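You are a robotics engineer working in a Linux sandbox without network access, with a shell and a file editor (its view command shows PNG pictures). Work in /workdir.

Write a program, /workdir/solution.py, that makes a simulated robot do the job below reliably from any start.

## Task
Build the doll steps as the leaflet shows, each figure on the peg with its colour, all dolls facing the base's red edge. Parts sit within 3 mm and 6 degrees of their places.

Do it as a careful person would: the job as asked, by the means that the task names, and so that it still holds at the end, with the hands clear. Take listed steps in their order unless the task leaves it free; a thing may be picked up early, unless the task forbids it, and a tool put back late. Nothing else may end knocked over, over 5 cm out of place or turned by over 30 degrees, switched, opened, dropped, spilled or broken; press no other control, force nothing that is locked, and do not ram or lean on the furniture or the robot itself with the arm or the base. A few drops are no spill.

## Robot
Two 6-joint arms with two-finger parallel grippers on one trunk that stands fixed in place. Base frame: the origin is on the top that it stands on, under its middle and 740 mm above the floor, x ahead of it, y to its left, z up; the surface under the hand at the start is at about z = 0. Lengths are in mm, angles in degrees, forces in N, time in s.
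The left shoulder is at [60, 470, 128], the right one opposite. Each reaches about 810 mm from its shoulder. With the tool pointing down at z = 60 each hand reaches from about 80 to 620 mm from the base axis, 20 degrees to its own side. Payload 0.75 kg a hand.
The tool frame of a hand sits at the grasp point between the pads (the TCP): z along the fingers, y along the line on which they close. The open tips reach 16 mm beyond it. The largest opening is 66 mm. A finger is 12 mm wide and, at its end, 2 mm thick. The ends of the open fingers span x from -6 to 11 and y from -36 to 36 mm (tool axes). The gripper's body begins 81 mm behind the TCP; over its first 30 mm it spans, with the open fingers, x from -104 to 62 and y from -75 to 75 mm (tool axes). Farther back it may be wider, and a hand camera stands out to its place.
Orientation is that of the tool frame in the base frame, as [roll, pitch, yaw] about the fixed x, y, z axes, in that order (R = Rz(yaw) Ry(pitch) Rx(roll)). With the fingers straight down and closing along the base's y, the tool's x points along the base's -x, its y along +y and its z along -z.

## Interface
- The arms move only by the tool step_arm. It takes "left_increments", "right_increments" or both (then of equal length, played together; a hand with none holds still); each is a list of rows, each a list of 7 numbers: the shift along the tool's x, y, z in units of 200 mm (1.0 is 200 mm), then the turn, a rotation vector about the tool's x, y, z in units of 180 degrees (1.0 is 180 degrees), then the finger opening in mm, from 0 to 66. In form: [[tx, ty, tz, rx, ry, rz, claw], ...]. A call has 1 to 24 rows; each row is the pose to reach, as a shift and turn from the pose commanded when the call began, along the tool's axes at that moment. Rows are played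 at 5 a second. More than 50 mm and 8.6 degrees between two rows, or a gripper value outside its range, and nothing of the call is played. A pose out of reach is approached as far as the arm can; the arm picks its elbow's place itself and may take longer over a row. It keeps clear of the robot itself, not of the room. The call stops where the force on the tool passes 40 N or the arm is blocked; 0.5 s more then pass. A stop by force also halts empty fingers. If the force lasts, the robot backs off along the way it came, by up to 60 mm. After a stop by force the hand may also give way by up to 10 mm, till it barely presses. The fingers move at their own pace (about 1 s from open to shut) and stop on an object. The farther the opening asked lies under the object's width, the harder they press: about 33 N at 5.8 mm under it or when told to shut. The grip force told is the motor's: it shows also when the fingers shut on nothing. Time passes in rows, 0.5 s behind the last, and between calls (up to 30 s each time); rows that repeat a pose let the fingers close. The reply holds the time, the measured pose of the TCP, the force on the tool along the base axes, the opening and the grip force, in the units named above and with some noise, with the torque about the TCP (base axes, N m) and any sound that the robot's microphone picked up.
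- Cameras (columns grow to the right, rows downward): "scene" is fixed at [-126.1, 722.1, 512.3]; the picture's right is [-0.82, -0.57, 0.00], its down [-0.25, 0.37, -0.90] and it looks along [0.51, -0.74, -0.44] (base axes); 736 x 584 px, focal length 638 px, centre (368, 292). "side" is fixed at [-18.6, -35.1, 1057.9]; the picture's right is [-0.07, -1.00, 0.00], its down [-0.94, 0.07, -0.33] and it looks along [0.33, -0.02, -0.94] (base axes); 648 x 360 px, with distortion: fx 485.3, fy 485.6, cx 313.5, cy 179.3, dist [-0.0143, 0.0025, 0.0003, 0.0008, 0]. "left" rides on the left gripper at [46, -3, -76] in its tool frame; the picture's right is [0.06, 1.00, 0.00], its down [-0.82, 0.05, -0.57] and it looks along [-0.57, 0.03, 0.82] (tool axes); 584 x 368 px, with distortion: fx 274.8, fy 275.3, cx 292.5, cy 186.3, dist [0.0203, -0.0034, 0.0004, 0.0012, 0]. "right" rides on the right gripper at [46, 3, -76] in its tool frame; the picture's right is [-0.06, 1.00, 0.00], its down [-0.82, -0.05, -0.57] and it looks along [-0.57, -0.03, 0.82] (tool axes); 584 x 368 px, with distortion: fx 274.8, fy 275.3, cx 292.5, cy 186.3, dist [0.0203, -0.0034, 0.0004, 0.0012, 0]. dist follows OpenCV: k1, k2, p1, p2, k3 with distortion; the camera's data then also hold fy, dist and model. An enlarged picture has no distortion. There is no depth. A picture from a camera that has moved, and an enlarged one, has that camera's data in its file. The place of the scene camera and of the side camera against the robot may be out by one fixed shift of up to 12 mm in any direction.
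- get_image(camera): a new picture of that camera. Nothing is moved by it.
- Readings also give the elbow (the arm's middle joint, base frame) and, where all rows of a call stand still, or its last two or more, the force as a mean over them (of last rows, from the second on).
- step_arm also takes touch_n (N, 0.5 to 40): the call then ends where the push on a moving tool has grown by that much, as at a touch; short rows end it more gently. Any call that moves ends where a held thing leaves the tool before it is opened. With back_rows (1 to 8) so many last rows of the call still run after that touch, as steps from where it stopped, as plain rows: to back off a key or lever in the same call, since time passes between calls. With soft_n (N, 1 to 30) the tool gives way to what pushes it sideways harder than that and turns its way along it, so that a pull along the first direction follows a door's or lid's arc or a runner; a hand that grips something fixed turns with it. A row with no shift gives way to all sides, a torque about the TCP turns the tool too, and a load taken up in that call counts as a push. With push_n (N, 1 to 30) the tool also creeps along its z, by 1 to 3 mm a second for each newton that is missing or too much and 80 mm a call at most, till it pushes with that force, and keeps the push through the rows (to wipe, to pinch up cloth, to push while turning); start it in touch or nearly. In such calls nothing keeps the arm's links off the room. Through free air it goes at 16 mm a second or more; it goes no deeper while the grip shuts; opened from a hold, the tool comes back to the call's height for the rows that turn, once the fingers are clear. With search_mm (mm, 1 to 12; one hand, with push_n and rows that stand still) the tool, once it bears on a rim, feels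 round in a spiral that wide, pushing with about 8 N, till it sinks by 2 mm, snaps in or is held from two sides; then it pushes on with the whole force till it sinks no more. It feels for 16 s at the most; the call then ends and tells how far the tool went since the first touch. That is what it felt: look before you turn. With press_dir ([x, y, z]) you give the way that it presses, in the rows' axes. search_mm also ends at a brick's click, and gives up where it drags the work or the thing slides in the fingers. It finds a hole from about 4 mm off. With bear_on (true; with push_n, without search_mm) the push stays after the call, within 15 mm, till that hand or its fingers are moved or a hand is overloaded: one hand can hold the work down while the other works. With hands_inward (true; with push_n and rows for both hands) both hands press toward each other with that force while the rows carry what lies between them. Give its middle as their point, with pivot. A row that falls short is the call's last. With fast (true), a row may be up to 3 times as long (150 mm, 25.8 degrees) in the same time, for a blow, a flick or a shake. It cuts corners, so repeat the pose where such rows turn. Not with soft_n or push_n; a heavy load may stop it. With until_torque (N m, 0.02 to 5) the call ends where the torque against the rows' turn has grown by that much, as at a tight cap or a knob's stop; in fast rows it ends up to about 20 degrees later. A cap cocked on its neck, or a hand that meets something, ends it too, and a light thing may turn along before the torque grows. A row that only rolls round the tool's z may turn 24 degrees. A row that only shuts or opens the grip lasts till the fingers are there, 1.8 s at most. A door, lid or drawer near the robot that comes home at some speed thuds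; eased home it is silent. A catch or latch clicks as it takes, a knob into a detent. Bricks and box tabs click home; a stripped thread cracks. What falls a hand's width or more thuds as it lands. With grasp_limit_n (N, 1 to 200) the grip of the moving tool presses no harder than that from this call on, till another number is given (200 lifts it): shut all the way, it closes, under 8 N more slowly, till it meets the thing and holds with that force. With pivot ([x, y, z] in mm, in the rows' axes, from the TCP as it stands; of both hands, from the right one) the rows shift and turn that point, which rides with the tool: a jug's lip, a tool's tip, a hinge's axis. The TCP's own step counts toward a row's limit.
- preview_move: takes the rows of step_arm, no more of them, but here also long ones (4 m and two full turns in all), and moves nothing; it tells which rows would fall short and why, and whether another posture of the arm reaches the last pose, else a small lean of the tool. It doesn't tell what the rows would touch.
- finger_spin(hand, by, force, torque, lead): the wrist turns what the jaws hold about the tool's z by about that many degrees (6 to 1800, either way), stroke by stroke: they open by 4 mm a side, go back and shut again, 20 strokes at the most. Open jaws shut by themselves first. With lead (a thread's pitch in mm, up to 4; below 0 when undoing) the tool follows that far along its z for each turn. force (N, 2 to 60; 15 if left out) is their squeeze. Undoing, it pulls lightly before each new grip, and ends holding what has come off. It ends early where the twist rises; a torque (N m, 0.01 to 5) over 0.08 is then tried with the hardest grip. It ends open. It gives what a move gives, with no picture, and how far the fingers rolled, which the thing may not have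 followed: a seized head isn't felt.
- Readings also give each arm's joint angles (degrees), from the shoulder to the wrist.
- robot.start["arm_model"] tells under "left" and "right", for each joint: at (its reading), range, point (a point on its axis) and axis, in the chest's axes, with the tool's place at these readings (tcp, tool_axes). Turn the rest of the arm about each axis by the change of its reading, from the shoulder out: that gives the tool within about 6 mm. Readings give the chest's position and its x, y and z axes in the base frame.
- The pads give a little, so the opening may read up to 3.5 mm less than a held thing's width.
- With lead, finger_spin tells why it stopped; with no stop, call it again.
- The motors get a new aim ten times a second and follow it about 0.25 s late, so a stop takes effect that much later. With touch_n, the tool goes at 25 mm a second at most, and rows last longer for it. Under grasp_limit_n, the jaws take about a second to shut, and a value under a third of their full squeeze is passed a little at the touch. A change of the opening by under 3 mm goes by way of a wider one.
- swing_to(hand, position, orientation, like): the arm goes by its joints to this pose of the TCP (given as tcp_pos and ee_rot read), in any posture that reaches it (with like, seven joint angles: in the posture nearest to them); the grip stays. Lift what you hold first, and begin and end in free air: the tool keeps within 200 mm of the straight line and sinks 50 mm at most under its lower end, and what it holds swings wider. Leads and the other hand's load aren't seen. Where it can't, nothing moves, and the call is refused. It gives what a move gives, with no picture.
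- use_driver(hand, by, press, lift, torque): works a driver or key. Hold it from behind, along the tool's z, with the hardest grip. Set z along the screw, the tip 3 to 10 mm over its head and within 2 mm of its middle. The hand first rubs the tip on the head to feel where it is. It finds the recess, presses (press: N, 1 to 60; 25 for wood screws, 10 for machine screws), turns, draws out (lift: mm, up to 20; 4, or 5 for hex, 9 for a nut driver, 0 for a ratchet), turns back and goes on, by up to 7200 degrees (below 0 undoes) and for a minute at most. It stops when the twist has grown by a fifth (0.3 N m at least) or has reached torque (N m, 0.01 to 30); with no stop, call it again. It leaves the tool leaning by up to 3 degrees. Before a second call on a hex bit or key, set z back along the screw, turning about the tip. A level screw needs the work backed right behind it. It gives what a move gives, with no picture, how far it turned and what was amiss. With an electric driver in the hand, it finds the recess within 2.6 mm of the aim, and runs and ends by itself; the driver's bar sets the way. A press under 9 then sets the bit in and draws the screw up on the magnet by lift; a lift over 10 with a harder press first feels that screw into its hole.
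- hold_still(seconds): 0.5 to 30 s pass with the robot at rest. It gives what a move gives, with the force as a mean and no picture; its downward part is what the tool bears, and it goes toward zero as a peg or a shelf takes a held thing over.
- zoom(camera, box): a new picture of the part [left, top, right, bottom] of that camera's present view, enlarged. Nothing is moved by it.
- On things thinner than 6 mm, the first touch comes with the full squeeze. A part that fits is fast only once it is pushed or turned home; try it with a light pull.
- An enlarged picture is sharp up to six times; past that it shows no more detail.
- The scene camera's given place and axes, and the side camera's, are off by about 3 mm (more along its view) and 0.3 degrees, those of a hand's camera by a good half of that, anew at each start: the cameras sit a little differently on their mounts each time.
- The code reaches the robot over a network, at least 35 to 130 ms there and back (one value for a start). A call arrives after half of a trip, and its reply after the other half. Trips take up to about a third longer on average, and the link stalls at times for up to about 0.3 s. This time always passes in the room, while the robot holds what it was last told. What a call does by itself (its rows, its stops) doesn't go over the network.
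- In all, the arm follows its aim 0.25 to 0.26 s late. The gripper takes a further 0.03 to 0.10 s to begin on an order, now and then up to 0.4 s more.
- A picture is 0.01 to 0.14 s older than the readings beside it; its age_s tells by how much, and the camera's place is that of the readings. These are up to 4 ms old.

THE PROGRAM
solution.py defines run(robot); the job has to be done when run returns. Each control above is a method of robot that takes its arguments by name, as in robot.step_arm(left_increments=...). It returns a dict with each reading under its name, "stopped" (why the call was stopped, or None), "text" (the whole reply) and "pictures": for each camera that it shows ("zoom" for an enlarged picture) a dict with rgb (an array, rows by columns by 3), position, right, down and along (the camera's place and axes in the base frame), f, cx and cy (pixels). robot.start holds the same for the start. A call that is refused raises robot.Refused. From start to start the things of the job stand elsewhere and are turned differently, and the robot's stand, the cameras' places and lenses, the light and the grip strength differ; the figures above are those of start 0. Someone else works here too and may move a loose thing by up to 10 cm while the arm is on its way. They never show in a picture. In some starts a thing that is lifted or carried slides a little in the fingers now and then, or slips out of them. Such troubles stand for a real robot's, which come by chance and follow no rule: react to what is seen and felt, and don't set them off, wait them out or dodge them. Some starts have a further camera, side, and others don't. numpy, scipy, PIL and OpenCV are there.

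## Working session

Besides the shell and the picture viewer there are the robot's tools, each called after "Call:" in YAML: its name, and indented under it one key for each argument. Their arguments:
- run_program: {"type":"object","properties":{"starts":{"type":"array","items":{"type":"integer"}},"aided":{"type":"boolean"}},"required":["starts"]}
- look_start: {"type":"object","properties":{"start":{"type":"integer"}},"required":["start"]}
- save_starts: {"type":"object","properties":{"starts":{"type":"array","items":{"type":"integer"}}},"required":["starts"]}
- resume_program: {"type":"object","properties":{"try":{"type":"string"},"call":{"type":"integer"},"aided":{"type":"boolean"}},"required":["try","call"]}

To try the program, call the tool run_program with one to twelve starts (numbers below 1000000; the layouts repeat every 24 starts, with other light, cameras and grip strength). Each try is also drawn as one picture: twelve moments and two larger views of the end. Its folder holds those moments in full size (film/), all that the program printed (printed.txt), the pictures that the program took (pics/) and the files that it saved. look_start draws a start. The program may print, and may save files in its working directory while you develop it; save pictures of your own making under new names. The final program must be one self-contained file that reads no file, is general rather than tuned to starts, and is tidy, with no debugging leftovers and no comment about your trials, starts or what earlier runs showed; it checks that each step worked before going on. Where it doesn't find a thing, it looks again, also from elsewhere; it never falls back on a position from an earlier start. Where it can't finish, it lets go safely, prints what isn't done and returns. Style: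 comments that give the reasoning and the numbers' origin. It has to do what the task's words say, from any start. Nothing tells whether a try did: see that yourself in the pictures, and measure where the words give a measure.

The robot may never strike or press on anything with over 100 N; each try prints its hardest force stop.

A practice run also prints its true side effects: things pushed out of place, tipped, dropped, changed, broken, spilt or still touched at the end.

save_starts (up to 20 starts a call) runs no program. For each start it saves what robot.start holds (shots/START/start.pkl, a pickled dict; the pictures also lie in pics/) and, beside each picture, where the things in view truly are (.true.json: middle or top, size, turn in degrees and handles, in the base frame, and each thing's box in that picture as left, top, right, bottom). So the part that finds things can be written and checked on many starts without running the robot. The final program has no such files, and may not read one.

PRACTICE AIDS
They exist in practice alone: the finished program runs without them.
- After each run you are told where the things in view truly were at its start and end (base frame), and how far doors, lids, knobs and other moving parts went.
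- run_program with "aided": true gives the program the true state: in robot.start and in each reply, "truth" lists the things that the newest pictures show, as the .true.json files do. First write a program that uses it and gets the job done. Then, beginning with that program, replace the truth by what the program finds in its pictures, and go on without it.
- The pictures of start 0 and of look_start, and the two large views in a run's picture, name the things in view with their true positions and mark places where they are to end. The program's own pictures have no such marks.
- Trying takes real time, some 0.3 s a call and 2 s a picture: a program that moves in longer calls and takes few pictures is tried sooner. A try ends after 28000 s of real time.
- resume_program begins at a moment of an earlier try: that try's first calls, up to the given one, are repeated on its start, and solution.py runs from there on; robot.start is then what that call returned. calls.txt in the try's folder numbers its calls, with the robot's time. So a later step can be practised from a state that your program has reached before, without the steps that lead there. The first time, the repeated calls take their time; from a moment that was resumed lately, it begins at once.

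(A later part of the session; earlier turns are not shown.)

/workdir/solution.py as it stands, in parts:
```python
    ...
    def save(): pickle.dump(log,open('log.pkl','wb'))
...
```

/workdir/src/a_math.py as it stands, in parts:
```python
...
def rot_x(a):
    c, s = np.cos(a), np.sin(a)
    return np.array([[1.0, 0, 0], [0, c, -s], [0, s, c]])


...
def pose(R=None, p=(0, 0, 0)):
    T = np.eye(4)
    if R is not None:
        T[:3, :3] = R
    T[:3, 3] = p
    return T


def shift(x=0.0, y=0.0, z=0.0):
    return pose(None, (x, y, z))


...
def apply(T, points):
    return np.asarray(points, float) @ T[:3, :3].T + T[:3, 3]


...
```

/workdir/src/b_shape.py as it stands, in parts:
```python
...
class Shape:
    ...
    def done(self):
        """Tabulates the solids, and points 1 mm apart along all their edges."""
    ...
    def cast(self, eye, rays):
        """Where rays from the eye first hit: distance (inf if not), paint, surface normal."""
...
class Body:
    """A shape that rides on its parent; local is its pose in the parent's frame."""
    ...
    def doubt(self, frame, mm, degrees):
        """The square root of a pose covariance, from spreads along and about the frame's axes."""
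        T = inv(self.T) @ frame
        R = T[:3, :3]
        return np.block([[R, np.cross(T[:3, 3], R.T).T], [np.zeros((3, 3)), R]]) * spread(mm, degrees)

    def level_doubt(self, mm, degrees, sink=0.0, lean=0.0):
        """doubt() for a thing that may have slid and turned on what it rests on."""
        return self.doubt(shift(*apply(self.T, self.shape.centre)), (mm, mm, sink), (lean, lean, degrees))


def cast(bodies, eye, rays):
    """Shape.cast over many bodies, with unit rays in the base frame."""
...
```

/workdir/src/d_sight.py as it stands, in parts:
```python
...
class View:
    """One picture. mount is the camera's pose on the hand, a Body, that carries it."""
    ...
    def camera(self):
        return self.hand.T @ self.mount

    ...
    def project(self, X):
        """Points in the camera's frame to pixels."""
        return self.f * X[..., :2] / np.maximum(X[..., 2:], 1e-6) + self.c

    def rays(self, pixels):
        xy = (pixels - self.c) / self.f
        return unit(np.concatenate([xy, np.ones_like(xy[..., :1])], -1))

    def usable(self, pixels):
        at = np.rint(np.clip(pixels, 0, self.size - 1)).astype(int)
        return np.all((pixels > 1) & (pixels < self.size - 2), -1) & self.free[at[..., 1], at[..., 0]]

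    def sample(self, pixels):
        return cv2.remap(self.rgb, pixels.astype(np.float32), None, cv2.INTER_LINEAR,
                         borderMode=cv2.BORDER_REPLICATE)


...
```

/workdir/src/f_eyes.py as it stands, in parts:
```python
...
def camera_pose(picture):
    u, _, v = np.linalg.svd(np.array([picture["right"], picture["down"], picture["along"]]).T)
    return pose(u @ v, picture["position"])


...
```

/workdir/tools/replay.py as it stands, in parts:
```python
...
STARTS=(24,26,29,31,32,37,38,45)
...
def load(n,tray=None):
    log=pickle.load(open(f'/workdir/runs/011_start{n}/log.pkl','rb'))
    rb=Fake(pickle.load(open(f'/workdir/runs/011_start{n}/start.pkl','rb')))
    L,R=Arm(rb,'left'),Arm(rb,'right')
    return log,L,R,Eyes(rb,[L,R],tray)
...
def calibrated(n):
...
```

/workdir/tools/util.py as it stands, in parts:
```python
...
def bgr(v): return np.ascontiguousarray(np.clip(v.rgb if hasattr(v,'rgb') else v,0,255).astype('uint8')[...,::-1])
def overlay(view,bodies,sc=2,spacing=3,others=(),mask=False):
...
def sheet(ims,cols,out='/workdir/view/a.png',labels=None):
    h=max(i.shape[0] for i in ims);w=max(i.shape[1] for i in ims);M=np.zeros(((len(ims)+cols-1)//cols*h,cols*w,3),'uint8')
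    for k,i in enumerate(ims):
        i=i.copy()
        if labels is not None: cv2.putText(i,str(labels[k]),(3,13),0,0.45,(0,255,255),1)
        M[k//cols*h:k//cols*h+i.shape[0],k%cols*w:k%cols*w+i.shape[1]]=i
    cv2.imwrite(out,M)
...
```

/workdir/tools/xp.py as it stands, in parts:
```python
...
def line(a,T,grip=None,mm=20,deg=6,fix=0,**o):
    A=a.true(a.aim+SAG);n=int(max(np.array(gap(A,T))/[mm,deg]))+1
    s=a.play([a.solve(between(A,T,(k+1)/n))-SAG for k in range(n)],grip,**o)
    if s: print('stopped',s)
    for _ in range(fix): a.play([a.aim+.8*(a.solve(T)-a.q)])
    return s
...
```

View /workdir/view/a.png

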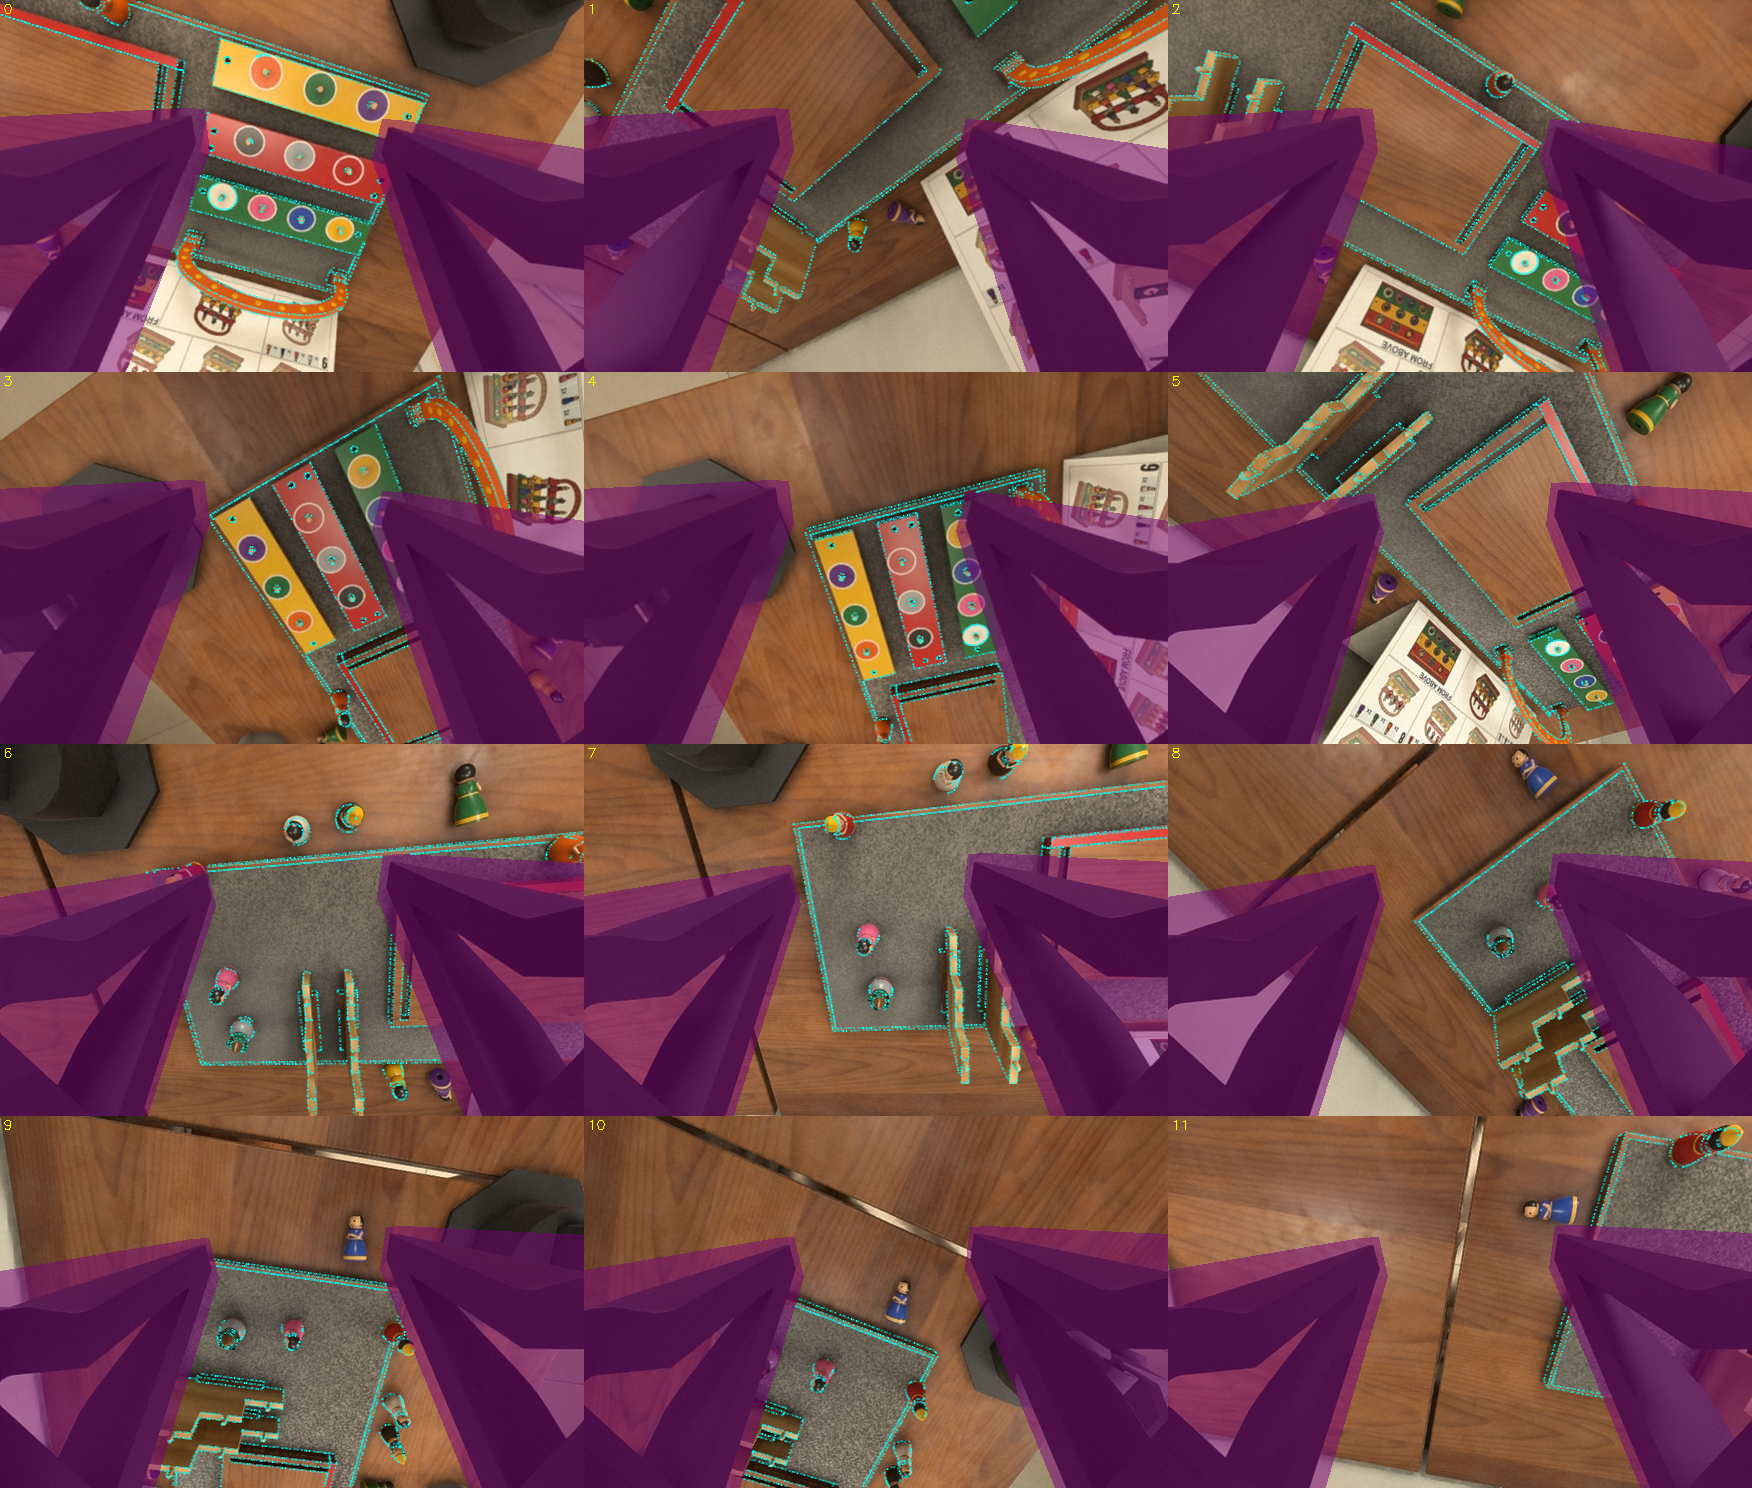

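```bash
cd /workdir/tools; cat > colours.py <<'E'
from replay import *
names='NOTHING WOOD PALE FELT RED GREEN YELLOW ORANGE WHITE PINK BLUE PURPLE BLACK GREY SKIN BROWN HEAD HOLE'.split()
D=[];ALL={}
for n in STARTS:
    tray,B,V,E,log=calibrated(n)
    dolls=[b for b in B.values() if hasattr(b,'truth') and not b.truth['tilt']]
    scene=[tray]+[b for b in B.values() if not getattr(b,'truth',{}).get('tilt')]
    for d in dolls: fit(V,{d:d.level_doubt(1.5,0)},[d],scene)
    rows=[]
    for k,v in enumerate(V):
        yy,xx=np.mgrid[:372,:584];px=np.c_[xx.ravel(),yy.ravel()].astype(float)
        t,p,nm=cast(scene,v.camera[:3,3],v.rays(px)@v.camera[:3,:3].T)
        td=cast(dolls,v.camera[:3,3],v.rays(px)@v.camera[:3,:3].T)[0]
        P=p.reshape(372,584).astype('uint8');ok=(cv2.erode(P,np.ones((3,3)))==cv2.dilate(P,np.ones((3,3))))&v.free
        ok=ok.ravel();isd=np.isfinite(td)&(td<=t+1e-6)
        keep=ok&(isd|(np.random.rand(len(ok))<.05))
        rows.append(np.c_[np.full(keep.sum(),n),np.full(keep.sum(),k),p[keep],isd[keep],v.rgb.reshape(-1,3)[keep]])
        f=v.rgb.reshape(-1,3)[ok&(p==FELT)]
        if k in(0,1,2,5,6,7,9): print(n,k,np.median(f,0).astype(int) if len(f)>100 else None,end=' ')
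    print()
    D.append(np.vstack(rows))
    ALL[n]=(tray,B,[(v.hand.T,v.mount,v.free) for v in V])
np.save('/workdir/view/colours.npy',np.vstack(D))
pickle.dump(ALL,open('/workdir/view/cal.pkl','wb'))
E
python3 colours.py; cat > col2.py <<'E'
from util import *
names='NOTHING WOOD PALE FELT RED GREEN YELLOW ORANGE WHITE PINK BLUE PURPLE BLACK GREY SKIN BROWN HEAD HOLE'.split()
D=np.load('/workdir/view/colours.npy')
for n in np.unique(D[:,0]):
    for h in (0,1):
        m=(D[:,0]==n)&((D[:,1]>=5)==h);f=np.median(D[m&(D[:,2]==FELT),4:],0);D[m,4:]*=110/f
np.save('/workdir/view/colours2.npy',D)
for p in range(17):
  for isd in (0,1):
    s=names[p]+' %d '%isd;any_=0
    for n in np.unique(D[:,0]):
        m=(D[:,0]==n)&(D[:,2]==p)&(D[:,3]==isd)
        if m.sum()>30: s+='%3d,%3d,%3d  '%tuple(np.median(D[m,4:],0));any_=1
        else: s+=' '*13
    if any_: print('%10s'%s.split()[0],s[len(s.split()[0]):])
E
python3 col2.py
```

```text
24 0 [108 104  96] 24 1 [108 104  96] 24 2 [110 106  98] 24 5 [106 106  99] 24 6 [112 112 105] 24 7 [114 114 106] 24 9 [120 121 113] 
26 0 [106  99  86] 26 1 [102  95  82] 26 2 [109 101  88] 26 5 [106  99  87] 26 6 [121 114 101] 26 7 [121 114 101] 26 9 [118 111  98] 
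29 0 [89 89 83] 29 1 [82 82 77] 29 2 [91 91 86] 29 5 [120 108  96] 29 6 [119 108  96] 29 7 [108  98  87] 29 9 [122 110  98] 
31 0 [100  96  88] 31 1 [101  97  88] 31 2 [105 102  93] 31 5 [102 101  93] 31 6 [119 118 109] 31 7 [123 122 113] 31 9 [131 130 120] 
32 0 [91 80 66] 32 1 [83 74 61] 32 2 [102  91  76] 32 5 [95 87 75] 32 6 [106  98  85] 32 7 [117 108  93] 32 9 [109 101  87] 
37 0 [111  98  84] 37 1 [116 104  90] 37 2 [132 118 103] 37 5 [98 84 70] 37 6 [106  92  77] 37 7 [98 84 70] 37 9 [113  97  82] 
38 0 [120 114 103] 38 1 [127 122 110] 38 2 [135 130 117] 38 5 [126 112  98] 38 6 [149 134 117] 38 7 [131 117 102] 38 9 [138 124 109] 
45 0 [97 91 80] 45 1 [90 86 76] 45 2 [101  97  85] 45 5 [102  99  88] 45 6 [121 117 104] 45 7 [112 109  97] 45 9 [134 130 116] 
   NOTHING  0 139, 99, 76  138, 99, 75  131, 92, 69  140, 99, 76  144,103, 77  141,100, 74  139,100, 75  112, 81, 61  
      WOOD  0 169,122, 91  165,120, 91  168,123, 95  168,122, 92  165,118, 91  161,116, 88  165,121, 90  150,109, 81  
      PALE  0 131, 99, 62  113, 86, 53  132,100, 63  127, 96, 62  134,103, 61  125, 92, 56  135,105, 66  107, 81, 50  
      FELT  0 110,110,110  110,110,110  110,110,110  110,110,110  110,109,110  110,109,109  110,110,109  110,110,110  
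       RED  0 227, 91, 89  222,110,111  211, 74, 70  232, 99, 97  233,101,103  201, 76, 74  207, 93, 92  248, 84, 79  
       RED  1 114, 27, 18  104, 29, 17  120, 31, 25               113, 29, 20  116, 35, 24  124, 34, 25  110, 27, 19  
     GREEN  0  66,133, 85   67,137, 88   65,131, 84   69,143, 91   76,149, 99   60,121, 75   68,133, 87   65,135, 86  
     GREEN  1               36, 63, 37   34, 57, 29   43, 58, 32   48, 54, 32   35, 62, 35   42, 73, 41   26, 48, 24  
    YELLOW  0 262,223, 83  267,220, 87  268,216, 73  278,236, 83  281,232, 79  233,221, 95  220,214,104  297,281,133  
    YELLOW  1 160,114, 17  196,149, 25  161,117, 16  164,124, 25  199,153, 27  180,138, 22  200,164, 42  199,159, 43  
    ORANGE  0 205, 99, 35  197, 97, 34  202, 94, 35  205, 97, 35  251,124, 41  175, 82, 28  199,102, 38  196, 92, 33  
    ORANGE  1 165, 76, 27  137, 64, 21  134, 57, 12  126, 55, 18  176, 76, 20  133, 59, 22  141, 60, 14               
     WHITE  0 262,268,264  264,272,275  259,258,251  273,278,272  295,308,309  213,212,204  220,231,256  263,270,271  
     WHITE  1 169,156,143  157,155,147  140,132,126  167,156,145  156,142,129  141,130,118  146,135,121               
      PINK  0 244,122,171               259,124,181  259,128,182  273,139,204  226,116,170  214,128,176  265,132,194  
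      PINK  1 173, 78,112               131, 58, 77  147, 63, 87  170, 81,112  161, 72,102  130, 57, 82  171, 83,115  
      BLUE  0  64, 93,189   68,100,205   65, 94,191   68,101,203   80,114,220   66, 94,185   64, 92,183   69,106,215  
      BLUE  1  30, 43, 88   39, 59,128   31, 40, 85   43, 48, 87                             40, 46, 96   31, 44, 91  
    PURPLE  0 126, 89,170  124, 88,168  124, 92,167  127, 87,175  126, 84,183  129, 91,172  120, 84,163  155, 95,215  
    PURPLE  1  64, 33, 77   70, 41, 86   64, 33, 86   63, 36, 82                72, 39, 70   64, 33, 76   85, 45,114  
     BLACK  0 102, 97, 98  135,132,134   83, 76, 77   95, 89, 90  126,119,122   70, 63, 60   96, 92, 93  109,101,103  
     BLACK  1  44, 30, 20   36, 31, 27   39, 29, 23   33, 24, 20   45, 32, 23   43, 28, 17   35, 29, 26   45, 38, 32  
      GREY  0 200,208,221  200,208,221  187,193,205  211,222,235  205,215,237  191,201,215  187,198,211  235,247,264  
      GREY  1               98, 99,102  110,116,125   98, 98,103  135,143,152   98, 96,100  103,101,105  149,158,167  
     BROWN  1               93, 59, 34   92, 59, 37   88, 56, 33  110, 72, 45   99, 62, 33   92, 58, 34  110, 71, 41  
      HEAD  1  60, 55, 52   54, 49, 46   49, 45, 42   55, 50, 48   60, 53, 48   69, 59, 51   55, 51, 47   50, 45, 42  
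```

```bash
cd /workdir/tools; cat > col3.py <<'E'
from util import *
names='NOTHING WOOD PALE FELT RED GREEN YELLOW ORANGE WHITE PINK BLUE PURPLE BLACK GREY SKIN BROWN HEAD HOLE'.split()
D=np.load('/workdir/view/colours2.npy');ims=[];lab=[]
for p,isd in [(0,0),(1,0),(2,0),(3,0),(4,0)]+[(p,1) for p in range(4,17) if p!=14]+[(7,0)]:
    X=D[(D[:,2]==p)&(D[:,3]==isd),4:];X=X[np.random.permutation(len(X))[:4000]]
    I=np.full((200,440,3),90,'uint8');l=np.log(X+12)
    u=l[:,0]-l[:,1];v=l[:,1]-l[:,2];L=l.mean(1)
    for k in np.arange(-1,2.1,.5):
        cv2.line(I,(int(70+k*80),0),(int(70+k*80),200),(70,70,70));cv2.line(I,(0,int(130-k*80)),(220,int(130-k*80)),(70,70,70))
    cv2.circle(I,(70,130),2,(255,255,255))
    c=np.clip(X[:,::-1]*1.3,0,255)
    I[np.clip(130-v*80,0,199).astype(int),np.clip(70+u*80,0,219).astype(int)]=c
    I[np.clip(200-(L-2.6)*60,0,199).astype(int),np.clip(240+np.hypot(u,v)*110,220,439).astype(int)]=c
    ims.append(I);lab.append(names[p]+str(isd))
sheet(ims,3,labels=lab)
E
python3 col3.py; cat > leaf.py <<'E'
from replay import *
ALL=pickle.load(open('/workdir/view/cal.pkl','rb'));ims=[]
for n in STARTS:
    tray,B,VV=ALL[n];log=pickle.load(open(f'/workdir/runs/011_start{n}/log.pkl','rb'))
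    xs,ys=np.meshgrid(np.arange(480,-200,-2.),np.arange(720,440,-2.));O=np.zeros(xs.shape+(3,),'uint8')
    for k in (1,0,2,5):
        v=View(log[k]['p'],Body('',None,VV[k][0]),VV[k][1]);v.free=VV[k][2]
        P=np.stack([ys,xs,0*xs],-1);px=v.project(apply(inv(v.camera),P));ok=v.usable(px);O[ok]=bgr(v.sample(px))[ok]
    for x in range(450,720,50): cv2.line(O,(0,(720-x)//2),(8,(720-x)//2),(0,255,255))
    for y in range(-100,480,100): cv2.line(O,((480-y)//2,132),((480-y)//2,140),(0,255,255))
    ims.append(cv2.resize(O,None,fx=2,fy=2))
sheet(ims,2,'/workdir/view/b.png',labels=STARTS)
E
python3 leaf.py
```

```text
(no output)
```

View /workdir/view/a.png

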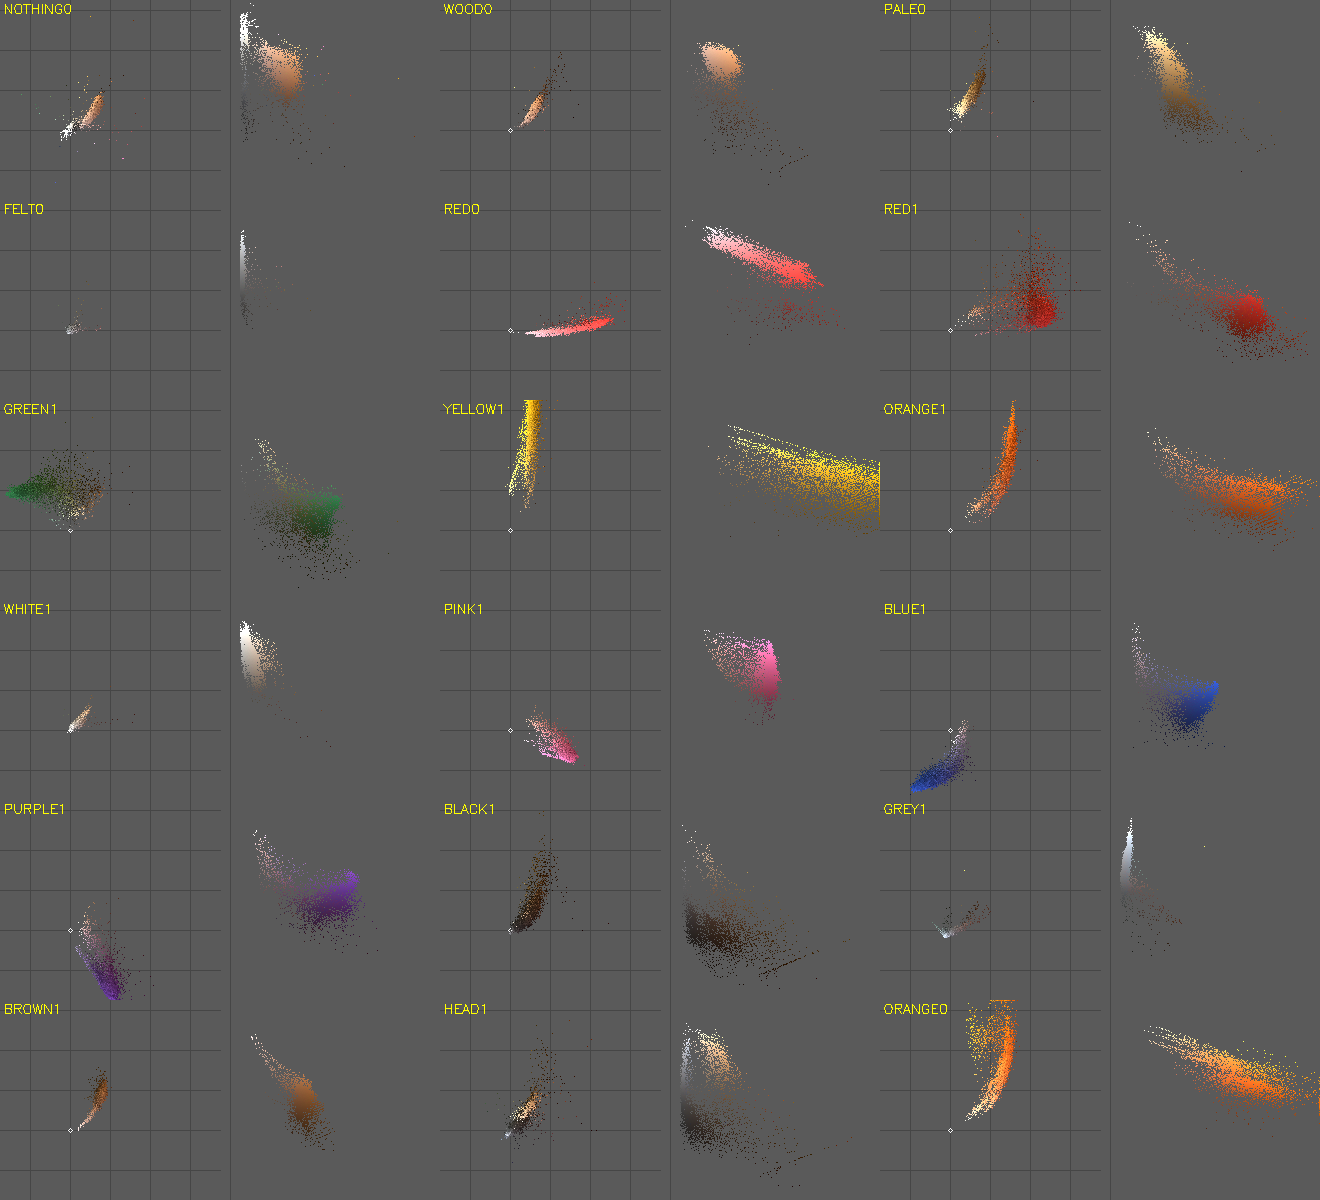

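View /workdir/view/b.png

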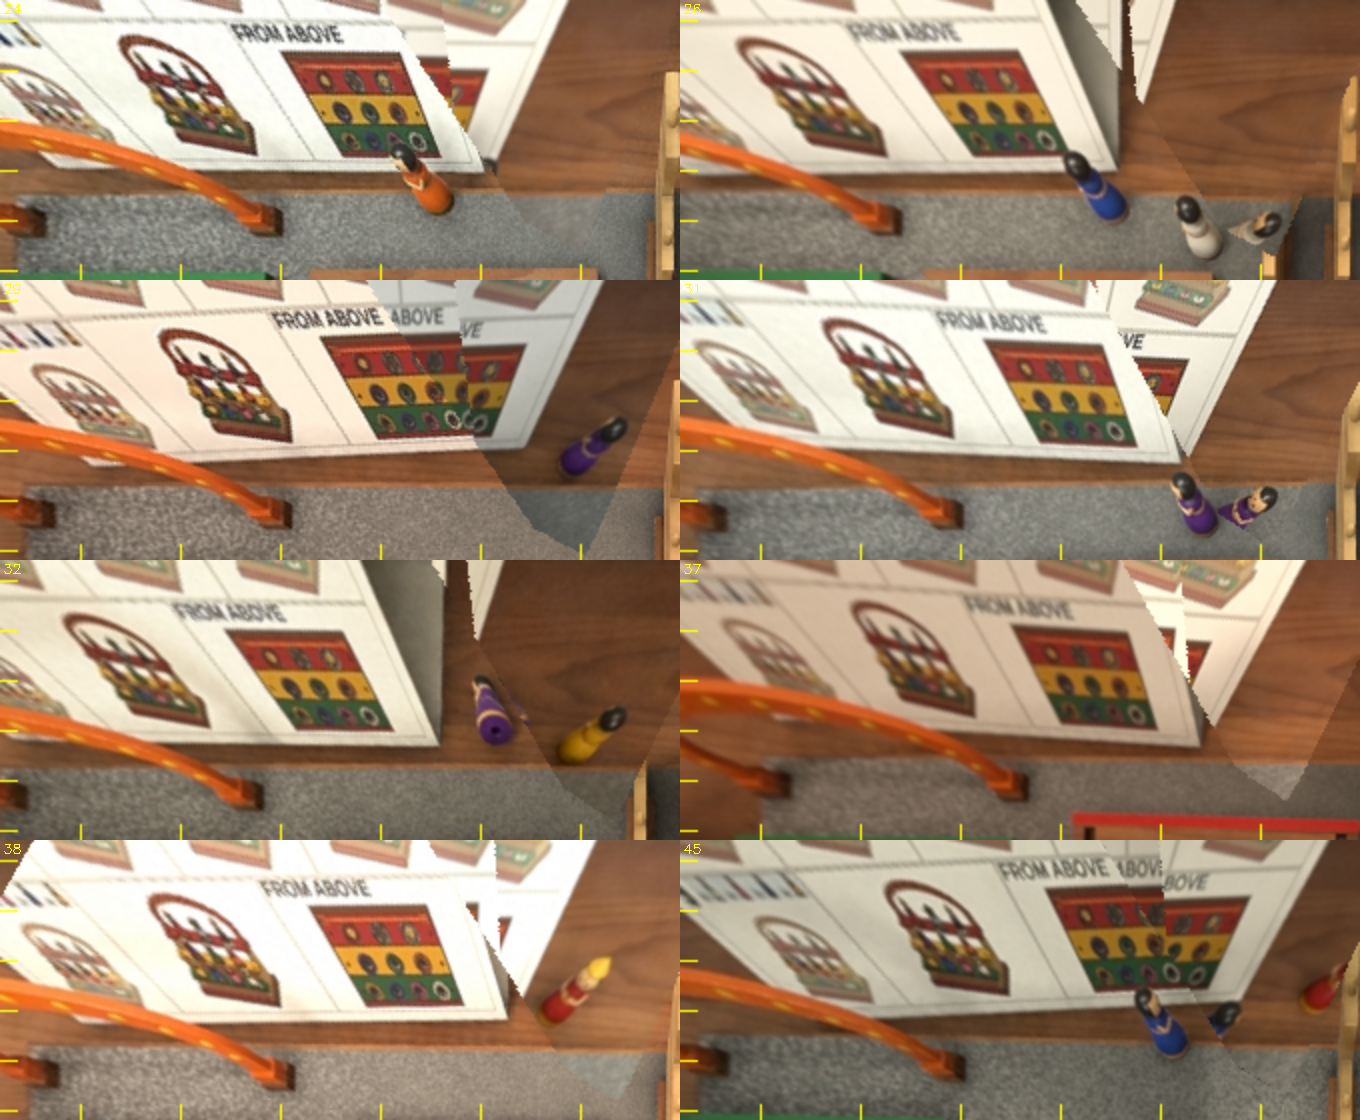

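```bash
cd /workdir/tools; cat > leaf2.py <<'E'
from replay import *
ALL=pickle.load(open('/workdir/view/cal.pkl','rb'));ims=[]
for n in STARTS:
    tray,B,VV=ALL[n];log=pickle.load(open(f'/workdir/runs/011_start{n}/log.pkl','rb'));V=[]
    for k in (0,1,2,3,4,5):
        v=View(log[k]['p'],Body('',None,VV[k][0]),VV[k][1]);v.free=VV[k][2];V.append(v)
    sh=Shape().box(WHITE,(-218,218),(0,1),(0,310)).done()
    b=Body('leaf',sh,shift(-210,207,0)@pose(rot_x(-35*DEG)),tray)
    f=fit(V,{b:b.doubt(tray.T@shift(-210,207,0),(25,8,0),(4,0,2))},[b],[b,tray,B['arch']])
    print(n,b.local[:3,3],Rotation.from_matrix(b.local[:3,:3]).as_euler('xyz',degrees=True),f.seen[b],'%.2f'%f.support[b])
    if n in(24,32): ims+=[overlay(V[k],[b],1) for k in(0,1,5)]
sheet(ims,3)
# scene picture for the top edge
st=pickle.load(open('/workdir/shots/0/start.pkl','rb'));p=st['pictures']['scene'];v=View(p,Body('',None,camera_pose(p)),np.eye(4))
for px in [(219,144),(288,271),(72,427),(0,205),(310,320)]:
    r=v.camera[:3,:3]@v.rays(np.array(px,float));o=v.camera[:3,3]
    print(px,[ (o+r*(z-o[2])/r[2]).round() for z in (0,100,200,220,240,260)])
E
python3 leaf2.py
```

```text
24 [-193.08  208.99    0.  ] [-36.63  -0.02  -1.06] 309 0.72
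26 [-194.52  206.2    -0.  ] [-28.96  -0.03   0.54] 361 0.78
29 [-167.71  214.84   -0.  ] [-38.34   0.07   2.4 ] 293 0.75
31 [-178.68  217.91   -0.  ] [-40.5   -0.16  -3.42] 312 0.79
32 [-230.46  210.23    0.  ] [-29.74   0.05  -1.12] 379 0.77
37 [-212.45  211.41    0.  ] [-38.53  -0.11  -3.6 ] 335 0.60
38 [-184.34  211.39   -0.  ] [-37.82   0.02   0.91] 363 0.69
45 [-237.7   208.34    0.  ] [-37.06   0.07   3.77] 432 0.45
(219, 144) [array([1514., -763.,    0.]), array([1194., -474.,  100.]), array([ 874., -184.,  200.]), array([ 810., -126.,  220.]), array([746., -68., 240.]), array([682., -10., 260.])]
(288, 271) [array([ 638., -112.,    0.]), array([489.,  51., 100.]), array([340., 213., 200.]), array([310., 246., 220.]), array([280., 279., 240.]), array([250., 311., 260.])]
(72, 427) [array([549., 403.,   0.]), array([417., 466., 100.]), array([286., 528., 200.]), array([259., 540., 220.]), array([233., 553., 240.]), array([207., 565., 260.])]
(0, 205) [array([1488.,   -4.,    0.]), array([1173.,  138.,  100.]), array([858., 279., 200.]), array([795., 308., 220.]), array([732., 336., 240.]), array([669., 365., 260.])]
(310, 320) [array([479.,  15.,   0.]), array([361., 153., 100.]), array([243., 291., 200.]), array([219., 319., 220.]), array([196., 346., 240.]), array([172., 374., 260.])]
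```

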